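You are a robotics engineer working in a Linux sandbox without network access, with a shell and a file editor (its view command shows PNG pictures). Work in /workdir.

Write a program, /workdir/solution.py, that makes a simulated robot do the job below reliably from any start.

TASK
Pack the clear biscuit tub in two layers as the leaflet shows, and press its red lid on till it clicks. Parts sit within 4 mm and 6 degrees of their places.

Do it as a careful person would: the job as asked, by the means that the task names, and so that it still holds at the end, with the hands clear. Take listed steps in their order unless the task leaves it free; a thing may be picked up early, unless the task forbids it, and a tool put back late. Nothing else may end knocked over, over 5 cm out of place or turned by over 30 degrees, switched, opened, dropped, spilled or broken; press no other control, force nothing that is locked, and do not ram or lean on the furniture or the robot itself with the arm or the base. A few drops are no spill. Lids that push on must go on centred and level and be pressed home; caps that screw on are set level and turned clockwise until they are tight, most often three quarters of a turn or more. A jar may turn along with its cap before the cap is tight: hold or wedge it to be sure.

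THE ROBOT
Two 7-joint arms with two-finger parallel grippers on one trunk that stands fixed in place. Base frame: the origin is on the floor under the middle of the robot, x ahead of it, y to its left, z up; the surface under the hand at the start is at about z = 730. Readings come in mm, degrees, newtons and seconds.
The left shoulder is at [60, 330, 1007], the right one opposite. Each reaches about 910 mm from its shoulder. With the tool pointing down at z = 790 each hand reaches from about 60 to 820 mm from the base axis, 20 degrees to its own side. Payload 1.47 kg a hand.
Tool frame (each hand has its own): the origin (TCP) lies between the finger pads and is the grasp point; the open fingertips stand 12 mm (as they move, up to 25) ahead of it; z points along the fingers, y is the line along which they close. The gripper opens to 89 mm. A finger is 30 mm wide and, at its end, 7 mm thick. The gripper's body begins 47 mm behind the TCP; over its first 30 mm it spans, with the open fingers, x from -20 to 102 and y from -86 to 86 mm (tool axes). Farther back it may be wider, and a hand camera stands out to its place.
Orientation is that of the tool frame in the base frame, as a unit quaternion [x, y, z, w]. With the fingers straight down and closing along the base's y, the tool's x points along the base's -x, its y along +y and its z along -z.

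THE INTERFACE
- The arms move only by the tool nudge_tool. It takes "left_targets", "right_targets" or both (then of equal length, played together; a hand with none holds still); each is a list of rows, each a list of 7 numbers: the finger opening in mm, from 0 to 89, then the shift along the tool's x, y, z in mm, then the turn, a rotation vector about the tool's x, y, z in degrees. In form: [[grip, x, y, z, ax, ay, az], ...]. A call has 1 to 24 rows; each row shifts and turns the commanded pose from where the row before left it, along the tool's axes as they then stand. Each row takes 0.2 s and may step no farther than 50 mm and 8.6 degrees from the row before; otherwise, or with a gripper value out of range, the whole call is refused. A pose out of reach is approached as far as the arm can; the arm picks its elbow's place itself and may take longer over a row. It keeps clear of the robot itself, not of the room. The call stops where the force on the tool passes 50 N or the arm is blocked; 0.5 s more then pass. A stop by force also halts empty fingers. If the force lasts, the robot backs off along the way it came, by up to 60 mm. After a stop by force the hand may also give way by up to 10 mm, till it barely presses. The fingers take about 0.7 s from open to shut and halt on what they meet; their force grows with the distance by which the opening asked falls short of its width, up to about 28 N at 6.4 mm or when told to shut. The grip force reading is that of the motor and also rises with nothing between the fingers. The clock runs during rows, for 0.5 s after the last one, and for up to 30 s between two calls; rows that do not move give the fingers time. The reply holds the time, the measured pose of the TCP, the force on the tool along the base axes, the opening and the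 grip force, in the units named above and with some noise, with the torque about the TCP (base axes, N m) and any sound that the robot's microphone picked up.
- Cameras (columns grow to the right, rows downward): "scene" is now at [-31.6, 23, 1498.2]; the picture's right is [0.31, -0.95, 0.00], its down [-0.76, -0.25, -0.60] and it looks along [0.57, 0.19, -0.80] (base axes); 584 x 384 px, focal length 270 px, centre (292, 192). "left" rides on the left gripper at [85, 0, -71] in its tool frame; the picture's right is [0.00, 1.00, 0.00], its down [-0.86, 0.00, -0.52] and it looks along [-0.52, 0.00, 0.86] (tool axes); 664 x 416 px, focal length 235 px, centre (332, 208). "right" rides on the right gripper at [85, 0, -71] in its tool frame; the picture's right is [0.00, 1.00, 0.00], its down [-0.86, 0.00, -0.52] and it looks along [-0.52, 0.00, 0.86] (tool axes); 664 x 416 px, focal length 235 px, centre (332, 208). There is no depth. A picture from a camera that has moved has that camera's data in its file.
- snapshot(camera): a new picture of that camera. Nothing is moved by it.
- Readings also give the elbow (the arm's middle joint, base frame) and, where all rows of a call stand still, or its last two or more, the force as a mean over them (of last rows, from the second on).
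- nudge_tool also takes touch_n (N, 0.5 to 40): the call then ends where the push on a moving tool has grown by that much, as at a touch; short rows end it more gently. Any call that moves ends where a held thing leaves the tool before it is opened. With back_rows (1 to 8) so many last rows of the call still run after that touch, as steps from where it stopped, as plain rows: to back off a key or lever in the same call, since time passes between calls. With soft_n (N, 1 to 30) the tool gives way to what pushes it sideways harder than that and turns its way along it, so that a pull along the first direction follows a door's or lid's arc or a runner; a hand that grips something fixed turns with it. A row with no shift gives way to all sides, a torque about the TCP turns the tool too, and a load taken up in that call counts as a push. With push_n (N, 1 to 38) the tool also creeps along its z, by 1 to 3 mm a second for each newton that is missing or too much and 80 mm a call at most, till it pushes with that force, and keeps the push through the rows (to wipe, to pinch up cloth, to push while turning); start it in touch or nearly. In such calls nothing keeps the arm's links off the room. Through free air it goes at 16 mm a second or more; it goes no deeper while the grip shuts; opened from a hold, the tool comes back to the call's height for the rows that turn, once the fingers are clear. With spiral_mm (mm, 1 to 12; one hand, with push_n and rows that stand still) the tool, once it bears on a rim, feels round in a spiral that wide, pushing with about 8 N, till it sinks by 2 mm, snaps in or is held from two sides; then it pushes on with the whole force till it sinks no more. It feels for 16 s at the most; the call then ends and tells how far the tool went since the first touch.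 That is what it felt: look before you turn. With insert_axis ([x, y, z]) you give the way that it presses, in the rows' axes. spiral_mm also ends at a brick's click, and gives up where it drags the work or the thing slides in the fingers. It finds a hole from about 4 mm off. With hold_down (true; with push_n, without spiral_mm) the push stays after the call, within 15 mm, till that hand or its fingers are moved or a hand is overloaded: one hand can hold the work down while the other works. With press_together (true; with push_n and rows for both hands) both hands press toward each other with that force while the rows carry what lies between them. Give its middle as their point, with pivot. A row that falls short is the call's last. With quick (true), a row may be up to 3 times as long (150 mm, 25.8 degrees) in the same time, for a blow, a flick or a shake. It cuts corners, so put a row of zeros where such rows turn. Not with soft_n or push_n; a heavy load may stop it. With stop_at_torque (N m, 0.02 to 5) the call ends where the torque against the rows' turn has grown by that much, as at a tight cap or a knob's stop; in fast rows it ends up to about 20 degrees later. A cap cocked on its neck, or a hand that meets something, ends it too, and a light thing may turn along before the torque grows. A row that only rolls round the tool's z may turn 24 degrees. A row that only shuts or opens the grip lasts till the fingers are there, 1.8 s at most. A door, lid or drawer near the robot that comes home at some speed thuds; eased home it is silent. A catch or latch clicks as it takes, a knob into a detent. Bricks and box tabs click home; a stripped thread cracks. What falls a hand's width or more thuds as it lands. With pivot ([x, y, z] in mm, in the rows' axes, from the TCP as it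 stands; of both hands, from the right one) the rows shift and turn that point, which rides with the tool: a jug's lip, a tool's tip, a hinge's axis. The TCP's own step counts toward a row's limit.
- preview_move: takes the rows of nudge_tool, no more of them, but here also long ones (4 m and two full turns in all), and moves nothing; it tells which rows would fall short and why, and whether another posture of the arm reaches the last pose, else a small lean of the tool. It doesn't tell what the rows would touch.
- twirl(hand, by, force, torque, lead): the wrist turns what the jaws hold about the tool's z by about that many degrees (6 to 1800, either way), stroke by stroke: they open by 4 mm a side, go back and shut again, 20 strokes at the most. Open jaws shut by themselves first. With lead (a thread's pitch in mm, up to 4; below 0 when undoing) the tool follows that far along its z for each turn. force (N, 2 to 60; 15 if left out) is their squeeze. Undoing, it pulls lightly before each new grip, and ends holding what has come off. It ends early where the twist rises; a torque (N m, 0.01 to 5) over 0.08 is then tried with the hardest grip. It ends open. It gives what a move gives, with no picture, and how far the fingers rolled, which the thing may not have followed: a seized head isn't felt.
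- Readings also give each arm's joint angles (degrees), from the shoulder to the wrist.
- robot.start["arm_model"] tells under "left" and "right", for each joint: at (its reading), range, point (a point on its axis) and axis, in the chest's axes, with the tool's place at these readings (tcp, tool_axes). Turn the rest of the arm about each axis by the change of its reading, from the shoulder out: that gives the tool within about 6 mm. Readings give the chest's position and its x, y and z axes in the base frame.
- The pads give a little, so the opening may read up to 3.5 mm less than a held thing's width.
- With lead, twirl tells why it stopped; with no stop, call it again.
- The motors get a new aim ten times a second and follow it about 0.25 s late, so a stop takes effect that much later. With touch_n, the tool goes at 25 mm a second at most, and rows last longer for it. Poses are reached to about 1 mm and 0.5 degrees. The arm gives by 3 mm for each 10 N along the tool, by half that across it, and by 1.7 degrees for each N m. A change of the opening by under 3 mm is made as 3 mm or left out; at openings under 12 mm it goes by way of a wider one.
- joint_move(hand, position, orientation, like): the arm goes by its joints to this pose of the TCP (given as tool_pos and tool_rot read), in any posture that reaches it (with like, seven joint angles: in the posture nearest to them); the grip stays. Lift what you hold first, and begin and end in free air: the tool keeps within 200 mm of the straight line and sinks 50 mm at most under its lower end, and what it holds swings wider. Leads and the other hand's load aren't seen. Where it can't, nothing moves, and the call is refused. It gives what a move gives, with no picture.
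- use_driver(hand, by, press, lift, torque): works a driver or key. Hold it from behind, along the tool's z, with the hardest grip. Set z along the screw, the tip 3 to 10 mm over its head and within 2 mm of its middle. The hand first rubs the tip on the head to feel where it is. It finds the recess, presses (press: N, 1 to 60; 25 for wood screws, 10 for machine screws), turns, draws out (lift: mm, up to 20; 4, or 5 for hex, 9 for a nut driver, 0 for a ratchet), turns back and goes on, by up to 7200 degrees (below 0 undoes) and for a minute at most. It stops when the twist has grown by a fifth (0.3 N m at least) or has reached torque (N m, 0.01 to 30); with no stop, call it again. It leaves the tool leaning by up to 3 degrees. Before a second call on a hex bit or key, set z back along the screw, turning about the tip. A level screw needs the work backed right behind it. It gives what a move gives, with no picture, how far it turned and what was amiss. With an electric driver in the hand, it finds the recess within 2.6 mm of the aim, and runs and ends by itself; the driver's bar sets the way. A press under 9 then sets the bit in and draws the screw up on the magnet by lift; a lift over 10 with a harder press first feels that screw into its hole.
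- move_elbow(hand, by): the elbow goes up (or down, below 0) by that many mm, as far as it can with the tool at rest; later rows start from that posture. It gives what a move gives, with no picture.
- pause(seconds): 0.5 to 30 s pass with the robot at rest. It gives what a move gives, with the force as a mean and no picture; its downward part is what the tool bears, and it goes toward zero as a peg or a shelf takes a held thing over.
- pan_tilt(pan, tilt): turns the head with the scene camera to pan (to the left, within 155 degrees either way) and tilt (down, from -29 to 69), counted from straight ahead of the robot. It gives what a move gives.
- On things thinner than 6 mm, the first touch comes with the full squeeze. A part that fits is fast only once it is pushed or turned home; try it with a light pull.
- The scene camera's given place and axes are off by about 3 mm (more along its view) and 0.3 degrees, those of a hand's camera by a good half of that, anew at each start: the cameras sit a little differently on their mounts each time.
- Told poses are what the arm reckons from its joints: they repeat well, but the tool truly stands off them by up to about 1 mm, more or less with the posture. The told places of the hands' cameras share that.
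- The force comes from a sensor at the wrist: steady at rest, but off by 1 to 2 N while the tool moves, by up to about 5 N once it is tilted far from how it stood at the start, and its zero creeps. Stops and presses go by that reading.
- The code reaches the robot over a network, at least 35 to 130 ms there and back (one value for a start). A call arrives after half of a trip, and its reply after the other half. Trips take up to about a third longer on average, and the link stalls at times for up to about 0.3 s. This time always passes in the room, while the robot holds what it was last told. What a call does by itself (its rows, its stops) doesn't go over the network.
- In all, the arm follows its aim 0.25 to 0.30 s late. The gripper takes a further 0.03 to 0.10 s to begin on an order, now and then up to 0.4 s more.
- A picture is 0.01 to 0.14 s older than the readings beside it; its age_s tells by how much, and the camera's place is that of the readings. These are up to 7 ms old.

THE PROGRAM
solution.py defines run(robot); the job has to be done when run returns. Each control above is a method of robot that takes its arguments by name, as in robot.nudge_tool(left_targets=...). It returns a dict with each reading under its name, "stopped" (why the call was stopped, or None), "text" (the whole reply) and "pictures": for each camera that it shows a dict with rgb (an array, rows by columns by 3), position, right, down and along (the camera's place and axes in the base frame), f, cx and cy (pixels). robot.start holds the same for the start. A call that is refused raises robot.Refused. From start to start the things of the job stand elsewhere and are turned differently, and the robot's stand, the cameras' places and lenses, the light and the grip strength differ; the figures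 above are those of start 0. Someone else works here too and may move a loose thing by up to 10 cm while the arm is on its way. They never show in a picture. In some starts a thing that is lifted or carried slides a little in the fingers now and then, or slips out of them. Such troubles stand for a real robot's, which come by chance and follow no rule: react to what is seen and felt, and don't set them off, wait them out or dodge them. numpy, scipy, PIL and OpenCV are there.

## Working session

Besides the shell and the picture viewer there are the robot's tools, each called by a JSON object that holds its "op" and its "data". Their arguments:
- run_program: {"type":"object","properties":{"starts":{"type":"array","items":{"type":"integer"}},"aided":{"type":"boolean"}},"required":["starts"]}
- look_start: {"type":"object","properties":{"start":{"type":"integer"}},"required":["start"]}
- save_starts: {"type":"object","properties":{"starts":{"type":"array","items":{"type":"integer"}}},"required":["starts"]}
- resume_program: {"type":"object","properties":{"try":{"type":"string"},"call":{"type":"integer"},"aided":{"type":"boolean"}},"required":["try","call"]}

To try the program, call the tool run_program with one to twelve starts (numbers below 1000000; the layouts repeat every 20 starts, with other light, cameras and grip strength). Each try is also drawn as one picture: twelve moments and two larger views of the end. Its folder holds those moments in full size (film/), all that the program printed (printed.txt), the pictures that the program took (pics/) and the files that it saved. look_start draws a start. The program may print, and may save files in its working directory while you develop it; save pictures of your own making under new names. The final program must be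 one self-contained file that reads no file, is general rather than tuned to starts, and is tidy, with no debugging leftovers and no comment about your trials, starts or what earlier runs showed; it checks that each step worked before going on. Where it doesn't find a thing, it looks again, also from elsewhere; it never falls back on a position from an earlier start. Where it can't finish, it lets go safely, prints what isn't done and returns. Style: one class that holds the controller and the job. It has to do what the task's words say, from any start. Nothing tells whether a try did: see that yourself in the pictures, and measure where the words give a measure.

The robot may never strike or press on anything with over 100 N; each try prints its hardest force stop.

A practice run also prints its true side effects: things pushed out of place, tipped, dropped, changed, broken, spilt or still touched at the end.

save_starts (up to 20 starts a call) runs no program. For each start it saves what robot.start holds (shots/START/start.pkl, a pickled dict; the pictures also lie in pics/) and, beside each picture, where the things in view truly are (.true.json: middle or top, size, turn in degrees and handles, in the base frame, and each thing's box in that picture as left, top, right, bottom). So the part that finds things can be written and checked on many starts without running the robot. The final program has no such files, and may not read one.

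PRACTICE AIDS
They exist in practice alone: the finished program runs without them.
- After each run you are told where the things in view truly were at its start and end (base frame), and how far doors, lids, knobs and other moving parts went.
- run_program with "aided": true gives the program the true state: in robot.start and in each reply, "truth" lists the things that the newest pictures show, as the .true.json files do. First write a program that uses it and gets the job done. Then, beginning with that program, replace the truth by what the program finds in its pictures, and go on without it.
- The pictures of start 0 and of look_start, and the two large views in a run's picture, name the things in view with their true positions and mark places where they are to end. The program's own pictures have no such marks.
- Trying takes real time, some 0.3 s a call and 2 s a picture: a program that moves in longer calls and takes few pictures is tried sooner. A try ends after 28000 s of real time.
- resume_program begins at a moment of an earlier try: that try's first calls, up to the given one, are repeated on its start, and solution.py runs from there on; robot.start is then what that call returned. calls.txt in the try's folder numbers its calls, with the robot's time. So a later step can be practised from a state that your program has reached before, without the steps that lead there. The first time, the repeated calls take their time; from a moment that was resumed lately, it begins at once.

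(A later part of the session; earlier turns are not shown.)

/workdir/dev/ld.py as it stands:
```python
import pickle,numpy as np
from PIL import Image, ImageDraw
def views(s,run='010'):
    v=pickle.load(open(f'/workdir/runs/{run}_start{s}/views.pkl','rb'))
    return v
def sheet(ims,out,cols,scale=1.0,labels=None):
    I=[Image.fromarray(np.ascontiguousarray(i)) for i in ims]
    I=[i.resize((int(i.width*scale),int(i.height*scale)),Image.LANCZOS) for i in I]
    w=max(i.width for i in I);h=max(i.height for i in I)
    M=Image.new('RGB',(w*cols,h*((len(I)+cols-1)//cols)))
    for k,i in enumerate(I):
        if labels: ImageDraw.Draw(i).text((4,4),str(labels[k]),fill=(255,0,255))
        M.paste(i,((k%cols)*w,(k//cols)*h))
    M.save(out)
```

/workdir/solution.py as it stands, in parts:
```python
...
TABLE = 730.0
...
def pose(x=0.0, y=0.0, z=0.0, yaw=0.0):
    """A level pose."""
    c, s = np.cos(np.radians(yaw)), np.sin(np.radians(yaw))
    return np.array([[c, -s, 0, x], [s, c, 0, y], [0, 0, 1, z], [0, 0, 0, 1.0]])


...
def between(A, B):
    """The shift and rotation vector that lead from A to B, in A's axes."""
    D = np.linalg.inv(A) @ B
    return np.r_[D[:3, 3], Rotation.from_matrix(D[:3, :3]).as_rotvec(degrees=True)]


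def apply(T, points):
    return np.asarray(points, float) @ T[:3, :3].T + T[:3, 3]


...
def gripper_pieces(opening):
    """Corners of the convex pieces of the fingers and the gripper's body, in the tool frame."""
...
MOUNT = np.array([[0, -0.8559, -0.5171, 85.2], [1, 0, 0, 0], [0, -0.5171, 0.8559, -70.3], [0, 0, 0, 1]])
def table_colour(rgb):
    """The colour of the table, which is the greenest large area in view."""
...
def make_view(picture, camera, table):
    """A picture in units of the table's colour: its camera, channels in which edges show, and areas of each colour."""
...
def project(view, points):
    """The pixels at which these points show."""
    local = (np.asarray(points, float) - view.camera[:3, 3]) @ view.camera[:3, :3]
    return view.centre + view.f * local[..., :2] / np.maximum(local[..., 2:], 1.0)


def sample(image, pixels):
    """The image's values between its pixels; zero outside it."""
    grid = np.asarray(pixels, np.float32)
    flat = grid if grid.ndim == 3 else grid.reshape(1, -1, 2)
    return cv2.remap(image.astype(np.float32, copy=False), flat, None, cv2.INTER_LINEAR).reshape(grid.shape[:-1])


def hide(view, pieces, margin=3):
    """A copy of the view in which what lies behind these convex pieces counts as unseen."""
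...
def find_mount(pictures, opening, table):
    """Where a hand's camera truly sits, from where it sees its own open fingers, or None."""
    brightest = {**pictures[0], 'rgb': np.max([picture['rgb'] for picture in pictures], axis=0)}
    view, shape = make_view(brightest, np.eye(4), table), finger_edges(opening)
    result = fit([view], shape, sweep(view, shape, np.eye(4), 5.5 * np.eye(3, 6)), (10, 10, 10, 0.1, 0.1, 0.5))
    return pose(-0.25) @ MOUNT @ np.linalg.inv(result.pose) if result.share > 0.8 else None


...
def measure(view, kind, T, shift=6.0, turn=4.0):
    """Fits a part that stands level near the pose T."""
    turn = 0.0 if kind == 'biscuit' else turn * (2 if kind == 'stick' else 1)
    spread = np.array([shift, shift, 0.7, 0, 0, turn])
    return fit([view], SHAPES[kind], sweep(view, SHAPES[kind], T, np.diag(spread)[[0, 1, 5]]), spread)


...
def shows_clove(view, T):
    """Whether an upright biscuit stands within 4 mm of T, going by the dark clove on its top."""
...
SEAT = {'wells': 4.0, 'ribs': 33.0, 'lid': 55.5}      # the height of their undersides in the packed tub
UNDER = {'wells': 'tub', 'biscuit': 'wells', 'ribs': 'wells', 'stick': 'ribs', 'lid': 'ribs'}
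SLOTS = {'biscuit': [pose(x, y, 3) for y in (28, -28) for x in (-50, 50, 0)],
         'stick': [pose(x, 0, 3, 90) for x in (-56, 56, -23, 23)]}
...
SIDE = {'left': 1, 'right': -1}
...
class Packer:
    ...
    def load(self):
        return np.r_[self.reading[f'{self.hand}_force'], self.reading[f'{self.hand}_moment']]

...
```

{"op": "run_program", "data": {"starts": [627,214,401]}}

```text
start 627: the program ran to its end; ended at 367 s after 235 calls; force stops 0; side effects: none; picture: runs/039_start627/film.png
truly, at the start (base frame, mm): biscuit tub middle [634.0, 51.0, 761.0], turned -92.0 degrees; well insert middle [502.0, 282.0, 744.0], turned -101.0 degrees; ribbed insert middle [650.0, 297.0, 741.0], turned -93.0 degrees; pineapple biscuit middle [513.0, -111.0, 745.0], turned 88.0 degrees; pineapple biscuit middle [511.0, -170.0, 745.0], turned 128.0 degrees; pineapple biscuit middle [509.0, -229.0, 745.0], turned 168.0 degrees; pineapple biscuit middle [454.0, -109.0, 745.0], turned -152.0 degrees; pineapple biscuit middle [452.0, -168.0, 745.0], turned -112.0 degrees; pineapple biscuit middle [451.0, -227.0, 745.0], turned -72.0 degrees; cheese stick middle [501.0, 121.0, 741.0], turned -87.0 degrees; cheese stick middle [500.0, 74.0, 741.0], turned -96.0 degrees; cheese stick middle [498.0, 27.0, 741.0], turned -89.0 degrees; cheese stick middle [496.0, -20.0, 741.0], turned -98.0 degrees; tub lid middle [673.0, -197.0, 747.0], turned -68.0 degrees; cheese stick sheet middle [499.0, 50.0, 734.0], turned -92.0 degrees; biscuit sheet middle [482.0, -169.0, 734.0], turned -92.0 degrees
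truly, at the end (base frame, mm): biscuit tub middle [635.0, 50.0, 761.0], turned -92.0 degrees; well insert middle [636.0, 49.0, 748.0], turned -93.0 degrees; ribbed insert middle [635.0, 50.0, 774.0], turned -92.0 degrees; cheese stick middle [638.0, 106.0, 773.0], turned -92.0 degrees; cheese stick middle [636.0, 74.0, 773.0], turned -92.0 degrees; cheese stick middle [634.0, 28.0, 773.0], turned -92.0 degrees; cheese stick middle [634.0, -5.0, 773.0], turned -92.0 degrees; tub lid middle [635.0, 50.0, 803.0], turned 88.0 degrees; measuring cup middle [409.0, 537.0, 750.0], turned -84.0 degrees; measuring cup middle [365.0, 633.0, 750.0], turned -96.0 degrees; six-sided end ring middle [485.0, -530.0, 738.0], turned -90.0 degrees; measuring cup middle [537.0, 535.0, 750.0], turned -90.0 degrees; chilled dough roll middle [487.0, -645.0, 759.0], turned 90.0 degrees; measuring cup middle [492.0, 632.0, 750.0], turned -102.0 degrees; saucer middle [487.0, -645.0, 736.0], turned 90.0 degrees; plunger knob middle [572.0, -530.0, 744.0], turned 90.0 degrees
The tub is packed and its lid has clicked.

start 214: the program ran to its end; ended at 363 s after 232 calls; force stops 0; side effects: none; picture: runs/039_start214/film.png
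truly, at the start (base frame, mm): biscuit tub middle [629.0, -7.0, 761.0], turned -78.0 degrees; well insert middle [494.0, 265.0, 744.0], turned -94.0 degrees; ribbed insert middle [633.0, 225.0, 741.0], turned -88.0 degrees; pineapple biscuit middle [547.0, -155.0, 745.0], turned 88.0 degrees; pineapple biscuit middle [545.0, -214.0, 745.0], turned 128.0 degrees; pineapple biscuit middle [543.0, -273.0, 745.0], turned 168.0 degrees; pineapple biscuit middle [488.0, -154.0, 745.0], turned -152.0 degrees; pineapple biscuit middle [486.0, -213.0, 745.0], turned -112.0 degrees; pineapple biscuit middle [485.0, -272.0, 745.0], turned -72.0 degrees; cheese stick middle [486.0, 70.0, 741.0], turned -86.0 degrees; cheese stick middle [485.0, 23.0, 741.0], turned -95.0 degrees; cheese stick middle [485.0, -24.0, 741.0], turned -88.0 degrees; cheese stick middle [484.0, -71.0, 741.0], turned -97.0 degrees; tub lid middle [660.0, -205.0, 747.0], turned -90.0 degrees; biscuit sheet middle [516.0, -214.0, 734.0], turned -92.0 degrees; cheese stick sheet middle [485.0, -1.0, 734.0], turned -91.0 degrees
truly, at the end (base frame, mm): biscuit tub middle [630.0, -8.0, 761.0], turned -78.0 degrees; well insert middle [630.0, -9.0, 748.0], turned -78.0 degrees; ribbed insert middle [630.0, -9.0, 774.0], turned -78.0 degrees; cheese stick middle [619.0, 44.0, 773.0], turned -79.0 degrees; cheese stick middle [625.0, 13.0, 773.0], turned -78.0 degrees; cheese stick middle [635.0, -33.0, 773.0], turned -78.0 degrees; cheese stick middle [642.0, -65.0, 773.0], turned -79.0 degrees; tub lid middle [630.0, -8.0, 803.0], turned -78.0 degrees; measuring cup middle [409.0, 487.0, 750.0], turned -84.0 degrees; measuring cup middle [365.0, 583.0, 750.0], turned -96.0 degrees; measuring cup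 middle [492.0, 582.0, 750.0], turned -102.0 degrees; six-sided end ring middle [485.0, -580.0, 738.0], turned -90.0 degrees; measuring cup middle [537.0, 485.0, 750.0], turned -90.0 degrees; barrel cap middle [550.0, -485.0, 737.0], turned 90.0 degrees; chilled dough roll middle [487.0, -695.0, 759.0], turned 90.0 degrees; plunger knob middle [572.0, -580.0, 744.0], turned 90.0 degrees
The tub is packed and its lid has clicked.

start 401: the program ran to its end; ended at 355 s after 233 calls; force stops 0; side effects: none; picture: runs/039_start401/film.png
truly, at the start (base frame, mm): biscuit tub middle [563.0, 7.0, 761.0], turned -94.0 degrees; well insert middle [451.0, 213.0, 744.0], turned 72.0 degrees; ribbed insert middle [607.0, 212.0, 741.0], turned 85.0 degrees; pineapple biscuit middle [470.0, -209.0, 745.0], turned 90.0 degrees; pineapple biscuit middle [470.0, -268.0, 745.0], turned 130.0 degrees; pineapple biscuit middle [471.0, -327.0, 745.0], turned 170.0 degrees; pineapple biscuit middle [411.0, -209.0, 745.0], turned -150.0 degrees; pineapple biscuit middle [411.0, -268.0, 745.0], turned -110.0 degrees; pineapple biscuit middle [412.0, -327.0, 745.0], turned -70.0 degrees; cheese stick middle [428.0, 53.0, 741.0], turned -84.0 degrees; cheese stick middle [429.0, 6.0, 741.0], turned -93.0 degrees; cheese stick middle [429.0, -41.0, 741.0], turned -86.0 degrees; cheese stick middle [430.0, -88.0, 741.0], turned -95.0 degrees; tub lid middle [586.0, -254.0, 747.0], turned -88.0 degrees; biscuit sheet middle [441.0, -268.0, 734.0], turned -90.0 degrees; cheese stick sheet middle [429.0, -18.0, 734.0], turned -89.0 degrees
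truly, at the end (base frame, mm): biscuit tub middle [564.0, 8.0, 761.0], turned -94.0 degrees; well insert middle [564.0, 7.0, 748.0], turned 86.0 degrees; ribbed insert middle [564.0, 7.0, 774.0], turned 87.0 degrees; cheese stick middle [566.0, 62.0, 773.0], turned -94.0 degrees; cheese stick middle [565.0, 29.0, 773.0], turned -93.0 degrees; cheese stick middle [561.0, -49.0, 773.0], turned -93.0 degrees; cheese stick middle [563.0, -17.0, 773.0], turned -93.0 degrees; tub lid middle [564.0, 8.0, 803.0], turned -94.0 degrees; measuring cup middle [442.0, 532.0, 750.0], turned -102.0 degrees; measuring cup middle [359.0, 437.0, 750.0], turned -84.0 degrees; measuring cup middle [315.0, 533.0, 750.0], turned -96.0 degrees; measuring cup middle [487.0, 435.0, 750.0], turned -90.0 degrees; barrel cap middle [500.0, -535.0, 737.0], turned 90.0 degrees; six-sided end ring middle [435.0, -630.0, 738.0], turned -90.0 degrees; measuring cup middle [563.0, 540.0, 750.0], turned -78.0 degrees; plunger knob middle [522.0, -630.0, 744.0], turned 90.0 degrees
The tub is packed and its lid has clicked.
```

{"op": "run_program", "data": {"starts": [742,743,744,745,746,748,749,750,751,752,753,758]}}

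```text
start 742: the program ran to its end; ended at 361 s after 244 calls; force stops 0; side effects: none; picture: runs/040_start742/film.png
truly, at the start (base frame, mm): biscuit tub middle [627.0, 113.0, 761.0], turned 93.0 degrees; well insert middle [484.0, 310.0, 744.0], turned -92.0 degrees; ribbed insert middle [637.0, 340.0, 741.0], turned -104.0 degrees; pineapple biscuit middle [542.0, -80.0, 745.0], turned 88.0 degrees; pineapple biscuit middle [540.0, -139.0, 745.0], turned 128.0 degrees; pineapple biscuit middle [539.0, -198.0, 745.0], turned 168.0 degrees; pineapple biscuit middle [483.0, -78.0, 745.0], turned -152.0 degrees; pineapple biscuit middle [482.0, -137.0, 745.0], turned -112.0 degrees; pineapple biscuit middle [480.0, -196.0, 745.0], turned -72.0 degrees; cheese stick middle [488.0, 178.0, 741.0], turned -81.0 degrees; cheese stick middle [491.0, 131.0, 741.0], turned -90.0 degrees; cheese stick middle [494.0, 85.0, 741.0], turned -83.0 degrees; cheese stick middle [497.0, 38.0, 741.0], turned -92.0 degrees; tub lid middle [660.0, -105.0, 747.0], turned -90.0 degrees; biscuit sheet middle [511.0, -138.0, 734.0], turned -92.0 degrees; press barrel middle [650.0, -395.0, 780.0], turned 90.0 degrees
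truly, at the end (base frame, mm): biscuit tub middle [629.0, 113.0, 761.0], turned 93.0 degrees; well insert middle [629.0, 114.0, 748.0], turned -87.0 degrees; ribbed insert middle [629.0, 114.0, 774.0], turned 93.0 degrees; cheese stick middle [627.0, 169.0, 773.0], turned -87.0 degrees; cheese stick middle [628.0, 136.0, 773.0], turned -87.0 degrees; cheese stick middle [630.0, 91.0, 773.0], turned -87.0 degrees; cheese stick middle [632.0, 57.0, 773.0], turned -87.0 degrees; tub lid middle [629.0, 113.0, 803.0], turned -87.0 degrees; measuring cup middle [409.0, 587.0, 750.0], turned -84.0 degrees; chilled dough roll middle [487.0, -595.0, 759.0], turned 90.0 degrees; six-sided end ring middle [485.0, -480.0, 738.0], turned -90.0 degrees; measuring cup middle [537.0, 585.0, 750.0], turned -90.0 degrees; saucer middle [487.0, -595.0, 736.0], turned 90.0 degrees; measuring cup middle [365.0, 683.0, 750.0], turned -96.0 degrees; measuring cup middle [492.0, 682.0, 750.0], turned -102.0 degrees; plunger knob middle [572.0, -480.0, 744.0], turned 90.0 degrees
The tub is packed and its lid has clicked.

start 743: the program ran to its end; ended at 359 s after 231 calls; force stops 0; side effects: none; picture: runs/040_start743/film.png
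truly, at the start (base frame, mm): biscuit tub middle [688.0, 97.0, 761.0], turned -86.0 degrees; well insert middle [541.0, 280.0, 744.0], turned -178.0 degrees; ribbed insert middle [696.0, 288.0, 741.0], turned -90.0 degrees; pineapple biscuit middle [584.0, -87.0, 745.0], turned 89.0 degrees; pineapple biscuit middle [583.0, -146.0, 745.0], turned 129.0 degrees; pineapple biscuit middle [581.0, -205.0, 745.0], turned 169.0 degrees; pineapple biscuit middle [526.0, -86.0, 745.0], turned -151.0 degrees; pineapple biscuit middle [524.0, -145.0, 745.0], turned -111.0 degrees; pineapple biscuit middle [523.0, -204.0, 745.0], turned -71.0 degrees; cheese stick middle [533.0, 154.0, 741.0], turned -86.0 degrees; cheese stick middle [532.0, 107.0, 741.0], turned -95.0 degrees; cheese stick middle [531.0, 60.0, 741.0], turned -88.0 degrees; cheese stick middle [530.0, 13.0, 741.0], turned -97.0 degrees; tub lid middle [704.0, -172.0, 747.0], turned -93.0 degrees; biscuit sheet middle [553.0, -145.0, 734.0], turned -91.0 degrees; cheese stick sheet middle [532.0, 83.0, 734.0], turned -91.0 degrees
truly, at the end (base frame, mm): biscuit tub middle [690.0, 98.0, 761.0], turned -86.0 degrees; well insert middle [691.0, 96.0, 748.0], turned -86.0 degrees; ribbed insert middle [691.0, 98.0, 774.0], turned -86.0 degrees; cheese stick middle [687.0, 153.0, 773.0], turned -86.0 degrees; cheese stick middle [689.0, 120.0, 773.0], turned -86.0 degrees; cheese stick middle [695.0, 42.0, 773.0], turned -86.0 degrees; cheese stick middle [692.0, 74.0, 773.0], turned -86.0 degrees; tub lid middle [690.0, 98.0, 803.0], turned -86.0 degrees; measuring cup middle [459.0, 537.0, 750.0], turned -84.0 degrees; measuring cup middle [415.0, 633.0, 750.0], turned -96.0 degrees; six-sided end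 ring middle [535.0, -530.0, 738.0], turned -90.0 degrees; chilled dough roll middle [537.0, -645.0, 759.0], turned 90.0 degrees; measuring cup middle [587.0, 535.0, 750.0], turned -90.0 degrees; measuring cup middle [542.0, 632.0, 750.0], turned -102.0 degrees; saucer middle [537.0, -645.0, 736.0], turned 90.0 degrees; plunger knob middle [622.0, -530.0, 744.0], turned 90.0 degrees
The tub is packed and its lid has clicked.

start 744: the program ran to its end; ended at 371 s after 232 calls; force stops 0; side effects: none; picture: runs/040_start744/film.png
truly, at the start (base frame, mm): biscuit tub middle [580.0, 49.0, 761.0], turned -75.0 degrees; well insert middle [446.0, 277.0, 744.0], turned -83.0 degrees; ribbed insert middle [593.0, 300.0, 741.0], turned -99.0 degrees; pineapple biscuit middle [478.0, -100.0, 745.0], turned 91.0 degrees; pineapple biscuit middle [479.0, -159.0, 745.0], turned 131.0 degrees; pineapple biscuit middle [480.0, -218.0, 745.0], turned 171.0 degrees; pineapple biscuit middle [419.0, -101.0, 745.0], turned -149.0 degrees; pineapple biscuit middle [420.0, -160.0, 745.0], turned -109.0 degrees; pineapple biscuit middle [422.0, -219.0, 745.0], turned -69.0 degrees; cheese stick middle [431.0, 125.0, 741.0], turned -82.0 degrees; cheese stick middle [434.0, 78.0, 741.0], turned -91.0 degrees; cheese stick middle [436.0, 31.0, 741.0], turned -84.0 degrees; cheese stick middle [439.0, -16.0, 741.0], turned -93.0 degrees; tub lid middle [660.0, -283.0, 747.0], turned -167.0 degrees; cheese stick sheet middle [435.0, 55.0, 734.0], turned -87.0 degrees; biscuit sheet middle [450.0, -160.0, 734.0], turned -89.0 degrees
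truly, at the end (base frame, mm): biscuit tub middle [581.0, 50.0, 761.0], turned -75.0 degrees; well insert middle [581.0, 49.0, 748.0], turned -75.0 degrees; ribbed insert middle [582.0, 50.0, 774.0], turned 105.0 degrees; cheese stick middle [588.0, 26.0, 773.0], turned -75.0 degrees; cheese stick middle [567.0, 103.0, 773.0], turned -75.0 degrees; cheese stick middle [576.0, 71.0, 773.0], turned -75.0 degrees; cheese stick middle [596.0, -5.0, 773.0], turned -75.0 degrees; tub lid middle [581.0, 50.0, 803.0], turned -75.0 degrees; measuring cup middle [359.0, 537.0, 750.0], turned -84.0 degrees; six-sided end ring middle [435.0, -530.0, 738.0], turned -90.0 degrees; measuring cup middle [487.0, 535.0, 750.0], turned -90.0 degrees; chilled dough roll middle [437.0, -645.0, 759.0], turned 90.0 degrees; measuring cup middle [442.0, 632.0, 750.0], turned -102.0 degrees; measuring cup middle [315.0, 633.0, 750.0], turned -96.0 degrees; plunger knob middle [522.0, -530.0, 744.0], turned 90.0 degrees; barrel cap middle [500.0, -435.0, 737.0], turned 90.0 degrees
The tub is packed and its lid has clicked.

start 745: the program ran to its end; ended at 381 s after 248 calls; force stops 0; side effects: none; picture: runs/040_start745/film.png
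truly, at the start (base frame, mm): biscuit tub middle [642.0, 141.0, 761.0], turned -83.0 degrees; well insert middle [502.0, 367.0, 744.0], turned -94.0 degrees; ribbed insert middle [642.0, 360.0, 741.0], turned -88.0 degrees; pineapple biscuit middle [534.0, -42.0, 745.0], turned 95.0 degrees; pineapple biscuit middle [539.0, -101.0, 745.0], turned 135.0 degrees; pineapple biscuit middle [544.0, -160.0, 745.0], turned 175.0 degrees; pineapple biscuit middle [476.0, -47.0, 745.0], turned -145.0 degrees; pineapple biscuit middle [481.0, -106.0, 745.0], turned -105.0 degrees; pineapple biscuit middle [485.0, -165.0, 745.0], turned -65.0 degrees; cheese stick middle [475.0, 193.0, 741.0], turned -85.0 degrees; cheese stick middle [474.0, 146.0, 741.0], turned -94.0 degrees; cheese stick middle [474.0, 99.0, 741.0], turned -87.0 degrees; cheese stick middle [474.0, 52.0, 741.0], turned -96.0 degrees; tub lid middle [660.0, -105.0, 747.0], turned -90.0 degrees; biscuit sheet middle [510.0, -103.0, 734.0], turned -85.0 degrees; cheese stick sheet middle [474.0, 122.0, 734.0], turned -90.0 degrees
truly, at the end (base frame, mm): biscuit tub middle [643.0, 141.0, 761.0], turned -83.0 degrees; well insert middle [643.0, 141.0, 748.0], turned -83.0 degrees; ribbed insert middle [643.0, 140.0, 774.0], turned -83.0 degrees; tub lid middle [643.0, 140.0, 803.0], turned -83.0 degrees; measuring cup middle [409.0, 587.0, 750.0], turned -84.0 degrees; chilled dough roll middle [487.0, -595.0, 759.0], turned 90.0 degrees; six-sided end ring middle [485.0, -480.0, 738.0], turned -90.0 degrees; measuring cup middle [537.0, 585.0, 750.0], turned -90.0 degrees; saucer middle [487.0, -595.0, 736.0], turned 90.0 degrees; measuring cup middle [365.0, 683.0, 750.0], turned -96.0 degrees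; measuring cup middle [492.0, 682.0, 750.0], turned -102.0 degrees; plunger knob middle [572.0, -480.0, 744.0], turned 90.0 degrees; barrel cap middle [550.0, -385.0, 737.0], turned 90.0 degrees; measuring cup middle [613.0, 690.0, 750.0], turned -78.0 degrees; press barrel middle [650.0, -395.0, 780.0], turned 90.0 degrees; plunger middle [650.0, -480.0, 776.0], turned 90.0 degrees
The tub is packed and its lid has clicked.

start 746: the program ran to its end; ended at 377 s after 249 calls; force stops 0; side effects: none; picture: runs/040_start746/film.png
truly, at the start (base frame, mm): biscuit tub middle [623.0, 71.0, 761.0], turned -79.0 degrees; well insert middle [510.0, 300.0, 744.0], turned -86.0 degrees; ribbed insert middle [654.0, 302.0, 741.0], turned -84.0 degrees; pineapple biscuit middle [525.0, -134.0, 745.0], turned 86.0 degrees; pineapple biscuit middle [520.0, -193.0, 745.0], turned 126.0 degrees; pineapple biscuit middle [516.0, -252.0, 745.0], turned 166.0 degrees; pineapple biscuit middle [466.0, -130.0, 745.0], turned -154.0 degrees; pineapple biscuit middle [462.0, -188.0, 745.0], turned -114.0 degrees; pineapple biscuit middle [457.0, -247.0, 745.0], turned -74.0 degrees; cheese stick middle [480.0, 106.0, 741.0], turned -83.0 degrees; cheese stick middle [482.0, 59.0, 741.0], turned -92.0 degrees; cheese stick middle [484.0, 12.0, 741.0], turned -85.0 degrees; cheese stick middle [486.0, -35.0, 741.0], turned -94.0 degrees; tub lid middle [668.0, -287.0, 747.0], turned 79.0 degrees; biscuit sheet middle [491.0, -191.0, 734.0], turned -94.0 degrees; cheese stick sheet middle [483.0, 36.0, 734.0], turned -88.0 degrees
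truly, at the end (base frame, mm): biscuit tub middle [624.0, 72.0, 761.0], turned -78.0 degrees; well insert middle [624.0, 72.0, 748.0], turned -78.0 degrees; ribbed insert middle [625.0, 71.0, 774.0], turned -78.0 degrees; cheese stick middle [613.0, 126.0, 773.0], turned -78.0 degrees; cheese stick middle [621.0, 93.0, 773.0], turned -78.0 degrees; cheese stick middle [637.0, 16.0, 773.0], turned -78.0 degrees; cheese stick middle [630.0, 49.0, 773.0], turned -78.0 degrees; tub lid middle [624.0, 72.0, 803.0], turned 102.0 degrees; measuring cup middle [409.0, 537.0, 750.0], turned -84.0 degrees; measuring cup middle [365.0, 633.0, 750.0], turned -96.0 degrees; six-sided end ring middle [485.0, -530.0, 738.0], turned -90.0 degrees; measuring cup middle [537.0, 535.0, 750.0], turned -90.0 degrees; chilled dough roll middle [487.0, -645.0, 759.0], turned 90.0 degrees; measuring cup middle [492.0, 632.0, 750.0], turned -102.0 degrees; saucer middle [487.0, -645.0, 736.0], turned 90.0 degrees; plunger knob middle [572.0, -530.0, 744.0], turned 90.0 degrees
The tub is packed and its lid has clicked.

start 748: the program ran to its end; ended at 381 s after 250 calls; force stops 0; side effects: none; picture: runs/040_start748/film.png
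truly, at the start (base frame, mm): biscuit tub middle [608.0, 157.0, 761.0], turned -91.0 degrees; well insert middle [450.0, 358.0, 744.0], turned -82.0 degrees; ribbed insert middle [603.0, 437.0, 741.0], turned 76.0 degrees; pineapple biscuit middle [488.0, -75.0, 745.0], turned 84.0 degrees; pineapple biscuit middle [482.0, -134.0, 745.0], turned 124.0 degrees; pineapple biscuit middle [477.0, -193.0, 745.0], turned 164.0 degrees; pineapple biscuit middle [430.0, -70.0, 745.0], turned -156.0 degrees; pineapple biscuit middle [424.0, -128.0, 745.0], turned -116.0 degrees; pineapple biscuit middle [418.0, -187.0, 745.0], turned -76.0 degrees; cheese stick middle [458.0, 184.0, 741.0], turned -99.0 degrees; cheese stick middle [447.0, 139.0, 741.0], turned -108.0 degrees; cheese stick middle [436.0, 93.0, 741.0], turned -101.0 degrees; cheese stick middle [424.0, 47.0, 741.0], turned -110.0 degrees; tub lid middle [610.0, -105.0, 747.0], turned -90.0 degrees; cheese stick sheet middle [441.0, 116.0, 734.0], turned -104.0 degrees; biscuit sheet middle [453.0, -131.0, 734.0], turned -96.0 degrees
truly, at the end (base frame, mm): biscuit tub middle [609.0, 156.0, 761.0], turned -91.0 degrees; well insert middle [609.0, 155.0, 748.0], turned -91.0 degrees; ribbed insert middle [609.0, 156.0, 774.0], turned -91.0 degrees; tub lid middle [609.0, 156.0, 803.0], turned -91.0 degrees; chilled dough roll middle [437.0, -595.0, 759.0], turned 90.0 degrees; measuring cup middle [359.0, 587.0, 750.0], turned -84.0 degrees; six-sided end ring middle [435.0, -480.0, 738.0], turned -90.0 degrees; measuring cup middle [487.0, 585.0, 750.0], turned -90.0 degrees; saucer middle [437.0, -595.0, 736.0], turned 90.0 degrees; plunger knob middle [522.0, -480.0, 744.0], turned 90.0 degrees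; measuring cup middle [442.0, 682.0, 750.0], turned -102.0 degrees; measuring cup middle [315.0, 683.0, 750.0], turned -96.0 degrees; barrel cap middle [500.0, -385.0, 737.0], turned 90.0 degrees; press barrel middle [600.0, -395.0, 780.0], turned 90.0 degrees; plunger middle [600.0, -480.0, 776.0], turned 90.0 degrees; measuring cup middle [563.0, 690.0, 750.0], turned -78.0 degrees
The tub is packed and its lid has clicked.

start 749: the program ran to its end; ended at 397 s after 270 calls; force stops 0; side effects: none; picture: runs/040_start749/film.png
truly, at the start (base frame, mm): biscuit tub middle [624.0, 190.0, 761.0], turned -85.0 degrees; well insert middle [493.0, 412.0, 744.0], turned -74.0 degrees; ribbed insert middle [637.0, 379.0, 741.0], turned -90.0 degrees; pineapple biscuit middle [541.0, -4.0, 745.0], turned 87.0 degrees; pineapple biscuit middle [537.0, -63.0, 745.0], turned 127.0 degrees; pineapple biscuit middle [534.0, -122.0, 745.0], turned 167.0 degrees; pineapple biscuit middle [482.0, -1.0, 745.0], turned -153.0 degrees; pineapple biscuit middle [478.0, -60.0, 745.0], turned -113.0 degrees; pineapple biscuit middle [475.0, -119.0, 745.0], turned -73.0 degrees; cheese stick middle [461.0, 260.0, 741.0], turned -83.0 degrees; cheese stick middle [463.0, 213.0, 741.0], turned -92.0 degrees; cheese stick middle [464.0, 166.0, 741.0], turned -85.0 degrees; cheese stick middle [466.0, 119.0, 741.0], turned -94.0 degrees; tub lid middle [655.0, -47.0, 747.0], turned -91.0 degrees; biscuit sheet middle [508.0, -62.0, 734.0], turned -93.0 degrees; cheese stick sheet middle [464.0, 189.0, 734.0], turned -88.0 degrees
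truly, at the end (base frame, mm): biscuit tub middle [625.0, 189.0, 761.0], turned -85.0 degrees; well insert middle [625.0, 190.0, 748.0], turned -85.0 degrees; ribbed insert middle [624.0, 188.0, 774.0], turned 95.0 degrees; tub lid middle [625.0, 189.0, 803.0], turned -85.0 degrees; chilled dough roll middle [487.0, -545.0, 759.0], turned 90.0 degrees; measuring cup middle [410.0, 637.0, 750.0], turned -84.0 degrees; saucer middle [487.0, -545.0, 736.0], turned 90.0 degrees; six-sided end ring middle [485.0, -430.0, 738.0], turned -90.0 degrees; measuring cup middle [537.0, 635.0, 750.0], turned -90.0 degrees; plunger knob middle [572.0, -430.0, 744.0], turned 90.0 degrees; measuring cup middle [365.0, 733.0, 750.0], turned -96.0 degrees; measuring cup middle [492.0, 732.0, 750.0], turned -102.0 degrees; press stand middle [615.0, -610.0, 749.0], turned -90.0 degrees; barrel cap middle [550.0, -335.0, 737.0], turned 90.0 degrees; plunger middle [650.0, -430.0, 776.0], turned 90.0 degrees; press barrel middle [650.0, -345.0, 780.0], turned 90.0 degrees
The tub is packed and its lid has clicked.

start 750: the program ran to its end; ended at 404 s after 250 calls; force stops 0; side effects: none; picture: runs/040_start750/film.png
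truly, at the start (base frame, mm): biscuit tub middle [678.0, 42.0, 761.0], turned -85.0 degrees; well insert middle [536.0, 211.0, 744.0], turned 7.0 degrees; ribbed insert middle [694.0, 252.0, 741.0], turned -89.0 degrees; pineapple biscuit middle [576.0, -149.0, 745.0], turned 88.0 degrees; pineapple biscuit middle [575.0, -208.0, 745.0], turned 128.0 degrees; pineapple biscuit middle [573.0, -267.0, 745.0], turned 168.0 degrees; pineapple biscuit middle [518.0, -148.0, 745.0], turned -152.0 degrees; pineapple biscuit middle [516.0, -207.0, 745.0], turned -112.0 degrees; pineapple biscuit middle [514.0, -266.0, 745.0], turned -72.0 degrees; cheese stick middle [521.0, 79.0, 741.0], turned -89.0 degrees; cheese stick middle [518.0, 32.0, 741.0], turned -98.0 degrees; cheese stick middle [515.0, -14.0, 741.0], turned -91.0 degrees; cheese stick middle [511.0, -61.0, 741.0], turned -100.0 degrees; tub lid middle [697.0, -204.0, 747.0], turned -90.0 degrees; biscuit sheet middle [545.0, -208.0, 734.0], turned -92.0 degrees; barrel cap middle [600.0, -485.0, 737.0], turned 90.0 degrees
truly, at the end (base frame, mm): biscuit tub middle [679.0, 41.0, 761.0], turned -85.0 degrees; well insert middle [680.0, 40.0, 748.0], turned 94.0 degrees; ribbed insert middle [679.0, 40.0, 774.0], turned -86.0 degrees; cheese stick middle [675.0, 95.0, 773.0], turned -86.0 degrees; cheese stick middle [678.0, 62.0, 773.0], turned -85.0 degrees; cheese stick middle [684.0, -16.0, 773.0], turned -85.0 degrees; cheese stick middle [681.0, 16.0, 773.0], turned -86.0 degrees; tub lid middle [679.0, 41.0, 803.0], turned -85.0 degrees; measuring cup middle [459.0, 487.0, 750.0], turned -84.0 degrees; measuring cup middle [415.0, 583.0, 750.0], turned -96.0 degrees; measuring cup middle [542.0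, 582.0, 750.0], turned -102.0 degrees; six-sided end ring middle [535.0, -580.0, 738.0], turned -90.0 degrees; measuring cup middle [587.0, 485.0, 750.0], turned -90.0 degrees; chilled dough roll middle [537.0, -695.0, 759.0], turned 90.0 degrees; barrel cap middle [600.0, -485.0, 737.0], turned 90.0 degrees; plunger knob middle [622.0, -580.0, 744.0], turned 90.0 degrees
The tub is packed and its lid has clicked.

start 751: the program ran to its end; ended at 487 s after 311 calls; force stops 0; side effects: none; picture: runs/040_start751/film.png
truly, at the start (base frame, mm): biscuit tub middle [747.0, 184.0, 761.0], turned -95.0 degrees; well insert middle [575.0, 391.0, 744.0], turned -89.0 degrees; ribbed insert middle [761.0, 411.0, 741.0], turned -92.0 degrees; pineapple biscuit middle [644.0, 12.0, 745.0], turned 88.0 degrees; pineapple biscuit middle [642.0, -47.0, 745.0], turned 128.0 degrees; pineapple biscuit middle [640.0, -106.0, 745.0], turned 168.0 degrees; pineapple biscuit middle [585.0, 14.0, 745.0], turned -152.0 degrees; pineapple biscuit middle [583.0, -45.0, 745.0], turned -112.0 degrees; pineapple biscuit middle [581.0, -104.0, 745.0], turned -72.0 degrees; cheese stick middle [609.0, 249.0, 741.0], turned -86.0 degrees; cheese stick middle [608.0, 202.0, 741.0], turned -95.0 degrees; cheese stick middle [607.0, 155.0, 741.0], turned -88.0 degrees; cheese stick middle [607.0, 108.0, 741.0], turned -97.0 degrees; tub lid middle [760.0, -55.0, 747.0], turned -90.0 degrees; biscuit sheet middle [612.0, -46.0, 734.0], turned -92.0 degrees; barrel cap middle [650.0, -335.0, 737.0], turned 90.0 degrees
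truly, at the end (base frame, mm): biscuit tub middle [748.0, 183.0, 761.0], turned -94.0 degrees; well insert middle [750.0, 184.0, 748.0], turned 85.0 degrees; ribbed insert middle [748.0, 183.0, 774.0], turned -95.0 degrees; tub lid middle [749.0, 183.0, 803.0], turned -95.0 degrees; chilled dough roll middle [587.0, -545.0, 759.0], turned 90.0 degrees; saucer middle [587.0, -545.0, 736.0], turned 90.0 degrees; six-sided end ring middle [585.0, -430.0, 738.0], turned -90.0 degrees; measuring cup middle [637.0, 635.0, 750.0], turned -90.0 degrees; measuring cup middle [592.0, 732.0, 750.0], turned -102.0 degrees; plunger knob middle [672.0, -430.0, 744.0], turned 90.0 degrees; barrel cap middle [650.0, -335.0, 737.0], turned 90.0 degrees; press stand middle [715.0, -610.0, 749.0], turned -90.0 degrees
Trouble: the pineapple biscuit isn't where it was.
Trouble: the pineapple biscuit slipped out of the fingers.
Trouble: the pineapple biscuit slipped out of the fingers.
The tub is packed and its lid has clicked.

start 752: the program ran to its end; ended at 428 s after 291 calls; force stops 0; side effects: none; picture: runs/040_start752/film.png
truly, at the start (base frame, mm): biscuit tub middle [734.0, 189.0, 761.0], turned -80.0 degrees; well insert middle [578.0, 434.0, 744.0], turned 107.0 degrees; ribbed insert middle [730.0, 403.0, 741.0], turned -95.0 degrees; pineapple biscuit middle [624.0, -27.0, 745.0], turned 92.0 degrees; pineapple biscuit middle [627.0, -86.0, 745.0], turned 132.0 degrees; pineapple biscuit middle [629.0, -145.0, 745.0], turned 172.0 degrees; pineapple biscuit middle [566.0, -29.0, 745.0], turned -148.0 degrees; pineapple biscuit middle [568.0, -88.0, 745.0], turned -108.0 degrees; pineapple biscuit middle [570.0, -147.0, 745.0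], turned -68.0 degrees; cheese stick middle [576.0, 223.0, 741.0], turned -85.0 degrees; cheese stick middle [576.0, 176.0, 741.0], turned -94.0 degrees; cheese stick middle [576.0, 129.0, 741.0], turned -87.0 degrees; cheese stick middle [577.0, 82.0, 741.0], turned -96.0 degrees; tub lid middle [752.0, -44.0, 747.0], turned -93.0 degrees; biscuit sheet middle [597.0, -87.0, 734.0], turned -88.0 degrees; barrel cap middle [650.0, -335.0, 737.0], turned 90.0 degrees
truly, at the end (base frame, mm): biscuit tub middle [734.0, 188.0, 761.0], turned -80.0 degrees; well insert middle [736.0, 188.0, 748.0], turned 100.0 degrees; ribbed insert middle [736.0, 188.0, 774.0], turned 100.0 degrees; tub lid middle [734.0, 188.0, 803.0], turned -80.0 degrees; measuring cup middle [510.0, 637.0, 750.0], turned -84.0 degrees; chilled dough roll middle [587.0, -545.0, 759.0], turned 90.0 degrees; saucer middle [587.0, -545.0, 736.0], turned 90.0 degrees; measuring cup middle [465.0, 733.0, 750.0], turned -96.0 degrees; six-sided end ring middle [585.0, -430.0, 738.0], turned -90.0 degrees; measuring cup middle [637.0, 635.0, 750.0], turned -90.0 degrees; measuring cup middle [592.0, 732.0, 750.0], turned -102.0 degrees; plunger knob middle [672.0, -430.0, 744.0], turned 90.0 degrees; barrel cap middle [650.0, -335.0, 737.0], turned 90.0 degrees; press stand middle [715.0, -610.0, 749.0], turned -90.0 degrees
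Trouble: the ribbed insert isn't where it was.
The tub is packed and its lid has clicked.

start 753: the program ran to its end; ended at 407 s after 272 calls; force stops 0; side effects: none; picture: runs/040_start753/film.png
truly, at the start (base frame, mm): biscuit tub middle [751.0, 154.0, 761.0], turned 94.0 degrees; well insert middle [612.0, 410.0, 744.0], turned -92.0 degrees; ribbed insert middle [754.0, 381.0, 741.0], turned -92.0 degrees; pineapple biscuit middle [636.0, -12.0, 745.0], turned 85.0 degrees; pineapple biscuit middle [630.0, -71.0, 745.0], turned 125.0 degrees; pineapple biscuit middle [625.0, -130.0, 745.0], turned 165.0 degrees; pineapple biscuit middle [577.0, -7.0, 745.0], turned -155.0 degrees; pineapple biscuit middle [572.0, -66.0, 745.0], turned -115.0 degrees; pineapple biscuit middle [567.0, -125.0, 745.0], turned -75.0 degrees; cheese stick middle [581.0, 240.0, 741.0], turned -78.0 degrees; cheese stick middle [587.0, 194.0, 741.0], turned -87.0 degrees; cheese stick middle [592.0, 147.0, 741.0], turned -80.0 degrees; cheese stick middle [598.0, 100.0, 741.0], turned -89.0 degrees; tub lid middle [760.0, -55.0, 747.0], turned -90.0 degrees; biscuit sheet middle [601.0, -69.0, 734.0], turned -95.0 degrees; cheese stick sheet middle [590.0, 170.0, 734.0], turned -83.0 degrees
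truly, at the end (base frame, mm): biscuit tub middle [753.0, 153.0, 761.0], turned 94.0 degrees; well insert middle [753.0, 153.0, 748.0], turned 94.0 degrees; ribbed insert middle [754.0, 154.0, 774.0], turned -86.0 degrees; pineapple biscuit middle [720.0, 203.0, 748.0], turned -91.0 degrees; tub lid middle [753.0, 153.0, 803.0], turned -86.0 degrees; measuring cup middle [509.0, 637.0, 750.0], turned -84.0 degrees; chilled dough roll middle [587.0, -545.0, 759.0], turned 90.0 degrees; saucer middle [587.0, -545.0, 736.0], turned 90.0 degrees; measuring cup middle [464.0, 733.0, 750.0], turned -96.0 degrees; six-sided end ring middle [585.0, -430.0, 738.0], turned -90.0 degrees; measuring cup middle [637.0, 635.0, 750.0], turned -90.0 degrees; measuring cup middle [592.0, 732.0, 750.0], turned -102.0 degrees; plunger knob middle [672.0, -430.0, 744.0], turned 90.0 degrees; barrel cap middle [650.0, -335.0, 737.0], turned 90.0 degrees; press stand middle [715.0, -610.0, 749.0], turned -90.0 degrees
Trouble: the well insert isn't where it was.
The tub is packed and its lid has clicked.

start 758: the program ran to its end; ended at 389 s after 245 calls; force stops 0; side effects: none; picture: runs/040_start758/film.png
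truly, at the start (base frame, mm): biscuit tub middle [595.0, 20.0, 761.0], turned -84.0 degrees; well insert middle [436.0, 247.0, 744.0], turned -171.0 degrees; ribbed insert middle [603.0, 212.0, 741.0], turned -93.0 degrees; pineapple biscuit middle [486.0, -136.0, 745.0], turned 88.0 degrees; pineapple biscuit middle [483.0, -195.0, 745.0], turned 128.0 degrees; pineapple biscuit middle [481.0, -254.0, 745.0], turned 168.0 degrees; pineapple biscuit middle [427.0, -134.0, 745.0], turned -152.0 degrees; pineapple biscuit middle [425.0, -192.0, 745.0], turned -112.0 degrees; pineapple biscuit middle [422.0, -251.0, 745.0], turned -72.0 degrees; cheese stick middle [451.0, 97.0, 741.0], turned -86.0 degrees; cheese stick middle [450.0, 50.0, 741.0], turned -95.0 degrees; cheese stick middle [449.0, 3.0, 741.0], turned -88.0 degrees; cheese stick middle [449.0, -44.0, 741.0], turned -97.0 degrees; tub lid middle [603.0, -227.0, 747.0], turned -93.0 degrees; biscuit sheet middle [454.0, -194.0, 734.0], turned -92.0 degrees; cheese stick sheet middle [450.0, 27.0, 734.0], turned -91.0 degrees
truly, at the end (base frame, mm): biscuit tub middle [595.0, 19.0, 761.0], turned -84.0 degrees; well insert middle [596.0, 19.0, 748.0], turned -85.0 degrees; ribbed insert middle [596.0, 18.0, 774.0], turned -85.0 degrees; cheese stick middle [590.0, 74.0, 773.0], turned -84.0 degrees; cheese stick middle [594.0, 41.0, 773.0], turned -84.0 degrees; cheese stick middle [598.0, -5.0, 773.0], turned -84.0 degrees; cheese stick middle [601.0, -38.0, 773.0], turned -85.0 degrees; tub lid middle [595.0, 19.0, 803.0], turned -84.0 degrees; measuring cup middle [359.0, 487.0, 750.0], turned -84.0 degrees; measuring cup middle [442.0, 582.0, 750.0], turned -102.0 degrees; measuring cup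 middle [487.0, 485.0, 750.0], turned -90.0 degrees; measuring cup middle [315.0, 583.0, 750.0], turned -96.0 degrees; six-sided end ring middle [435.0, -580.0, 738.0], turned -90.0 degrees; barrel cap middle [500.0, -485.0, 737.0], turned 90.0 degrees; plunger knob middle [522.0, -580.0, 744.0], turned 90.0 degrees; chilled dough roll middle [437.0, -695.0, 759.0], turned 90.0 degrees
Trouble: the pineapple biscuit isn't where it was.
The tub is packed and its lid has clicked.
```

```bash
cd /workdir && cat > dev/verify3.py <<'E'
import sys,json,glob; sys.path.insert(0,'dev')
from ld import sheet
import numpy as np, cv2
from PIL import Image
from multiprocessing import Pool
exec(''.join(open(f'/workdir/src/{n}.py').read() for n in('a_head','b_vision','c_plan','d_job')))
cv2.setNumThreads(1)
ENDS=eval(sys.argv[1])
def pic(j):
    d=json.load(open(j+'.json')); C=np.eye(4); C[:3,:3]=np.c_[d['right'],d['down'],d['along']]; C[:3,3]=d['position']
    return {**d,'rgb':np.array(Image.open(j+'.png').convert('RGB'))},C
def job(s):
    x,y,yaw=ENDS[s]; D=sorted(glob.glob(f'runs/*_start{s}'))[-1]+'/pics/'; cal={}; best={}; txt=D[5:-6]+' '; ims=[]
    for h in SIDE:
        first=[pic(j[:-5])[0] for j in sorted(glob.glob(D+f'*_{h}.json'))[:2]]; tab=table_colour(first[1]['rgb']); cal[h]=tab,find_mount(first,88.8,tab)
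    for j in sorted(glob.glob(D+'*.json'))[3:]:
        p,C=pic(j[:-5]); T=C@np.linalg.inv(MOUNT); h=j[:-5].split('_')[-1]
        if not(843<T[2,3]<935 and abs(T[1,3]-y)<38 and -100<T[0,3]-x<10): continue
        v=hide(make_view(p,T@cal[h][1],cal[h][0]),[apply(T,q) for q in gripper_pieces(88.8)])
        for kind in SLOTS:
            under=UNDER[kind]; r=measure(v,under,pose(x,y,TABLE+SEAT[under],yaw),5,2); L=r.pose; e=[]
            if r.share<0.5: continue
            for slot in SLOTS[kind]:
                if kind=='stick':
                    m=measure(v,kind,L@slot,4,3); d=between(L@slot,m.pose); e.append((np.linalg.norm(d[:2]),abs(d[5]),m.share>0.5))
                else:
                    st=np.arange(-7,7.1,.25); g=np.stack(np.meshgrid(st,st,22.0,indexing='ij'),axis=-1)[:,:,0]
                    b=cv2.GaussianBlur(sample(v.channels['bright'],project(v,apply(L@slot,g))),(0,0),4)
                    e.append((np.linalg.norm(g[np.unravel_index(b.argmin(),b.shape)][:2]),0,shows_clove(v,L@slot)))
            e=np.array(e,float)
            if kind not in best or e[:,2].sum()>best[kind][0][:,2].sum(): best[kind]=e,v,p,j,r.share
    for kind,top in(('biscuit',20),('stick',45)):
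        e,v,p,j,sh=best[kind]; txt+='%s %s share %.2f seen %d max %.1f mm %.1f deg | '%(kind,j[-14:-5],sh,e[:,2].sum(),*e.max(axis=0)[:2])
        g=np.stack(np.meshgrid(np.arange(-95,95,.5),-np.arange(-75,75,.5),float(top)),axis=-1)[:,:,0]
        ims.append(cv2.remap(p['rgb'],project(v,apply(pose(x,y,TABLE,yaw),g)).astype(np.float32),None,cv2.INTER_CUBIC))
    return txt,ims
if __name__=='__main__':
    with Pool(2) as p: R=p.map(job,list(ENDS))
    for r in R: print(r[0])
    sheet([i for r in R for i in r[1]],'/tmp/vd.png',6,0.68,[s for s in ENDS for _ in(0,1)])
E
python3 dev/verify3.py "{627:(635,50,-92),214:(630,-8,-78),401:(564,8,-94),742:(629,113,-87),743:(690,98,-86),744:(581,50,-75),745:(643,141,-83),746:(624,72,-78),748:(609,156,-91),749:(625,189,-85),750:(679,41,-85),751:(748,183,-94),752:(735,188,-80),753:(753,153,-86),758:(595,19,-84)}"; cmp solution.py runs/040_start758/solution.py && echo same; cp solution.py dev/final_v6.py; ls runs/040_start751/pics | grep png | tr '\n' ' '
```

```text
039_start627 biscuit /145_left share 0.86 seen 6 max 2.3 mm 0.0 deg | stick /242_left share 1.00 seen 4 max 1.0 mm 0.3 deg | 
039_start214 biscuit 143_right share 0.82 seen 6 max 1.8 mm 0.0 deg | stick /243_left share 1.00 seen 4 max 1.5 mm 0.7 deg | 
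039_start401 biscuit 150_right share 0.86 seen 6 max 1.1 mm 0.0 deg | stick /242_left share 0.98 seen 4 max 1.3 mm 0.4 deg | 
040_start742 biscuit /149_left share 0.83 seen 6 max 1.5 mm 0.0 deg | stick /252_left share 0.97 seen 4 max 1.0 mm 0.2 deg | 
040_start743 biscuit /143_left share 0.79 seen 6 max 1.8 mm 0.0 deg | stick /235_left share 0.95 seen 4 max 1.3 mm 0.5 deg | 
040_start744 biscuit /145_left share 0.81 seen 6 max 9.9 mm 0.0 deg | stick /243_left share 0.98 seen 4 max 2.0 mm 0.5 deg | 
040_start745 biscuit /150_left share 0.82 seen 6 max 1.2 mm 0.0 deg | stick /250_left share 0.98 seen 4 max 1.2 mm 0.4 deg | 
040_start746 biscuit /156_left share 0.80 seen 6 max 1.5 mm 0.0 deg | stick /261_left share 0.98 seen 4 max 1.7 mm 0.3 deg | 
040_start748 biscuit /151_left share 0.79 seen 6 max 2.2 mm 0.0 deg | stick /253_left share 1.00 seen 4 max 1.5 mm 0.2 deg | 
040_start749 biscuit /151_left share 0.81 seen 6 max 2.6 mm 0.0 deg | stick /275_left share 0.98 seen 4 max 1.1 mm 0.6 deg | 
040_start750 biscuit 148_right share 0.65 seen 6 max 1.3 mm 0.0 deg | stick /258_left share 0.92 seen 4 max 0.9 mm 0.4 deg | 
040_start751 biscuit /191_left share 0.80 seen 6 max 2.1 mm 0.0 deg | stick /296_left share 1.00 seen 4 max 1.6 mm 0.4 deg | 
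040_start752 biscuit /148_left share 0.76 seen 6 max 1.1 mm 0.0 deg | stick /273_left share 1.00 seen 4 max 1.5 mm 0.3 deg | 
040_start753 biscuit /167_left share 0.66 seen 6 max 2.4 mm 0.0 deg | stick /266_left share 0.95 seen 4 max 1.2 mm 0.7 deg | 
040_start758 biscuit /156_left share 0.86 seen 6 max 1.5 mm 0.0 deg | stick /255_left share 0.99 seen 4 max 1.1 mm 0.2 deg | 
same
000_left.png 000_right.png 000_scene.png 003_right.png 007_left.png 012_left.png 014_left.png 020_left.png 022_left.png 032_left.png 036_left.png 042_left.png 046_left.png 048_left.png 053_left.png 059_left.png 063_left.png 065_left.png 069_left.png 071_left.png 075_left.png 077_left.png 083_left.png 086_left.png 089_left.png 091_left.png 097_left.png 100_left.png 103_left.png 105_left.png 110_left.png 117_left.png 122_left.png 125_left.png 133_left.png 137_left.png 141_left.png 143_left.png 150_left.png 155_left.png 159_left.png 161_left.png 166_left.png 171_left.png 175_left.png 177_left.png 183_left.png 189_left.png 191_left.png 196_left.png 198_left.png 203_left.png 207_left.png 213_left.png 216_left.png 219_left.png 224_left.png 235_left.png 238_left.png 240_left.png 248_left.png 257_left.png 261_left.png 263_left.png 267_left.png 277_left.png 280_left.png 282_left.png 287_left.png 294_left.png 296_left.png 299_left.png 301_left.png 308_left.png 311_left.png 320_left.png 330_left.png 339_left.png 348_left.png 
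```

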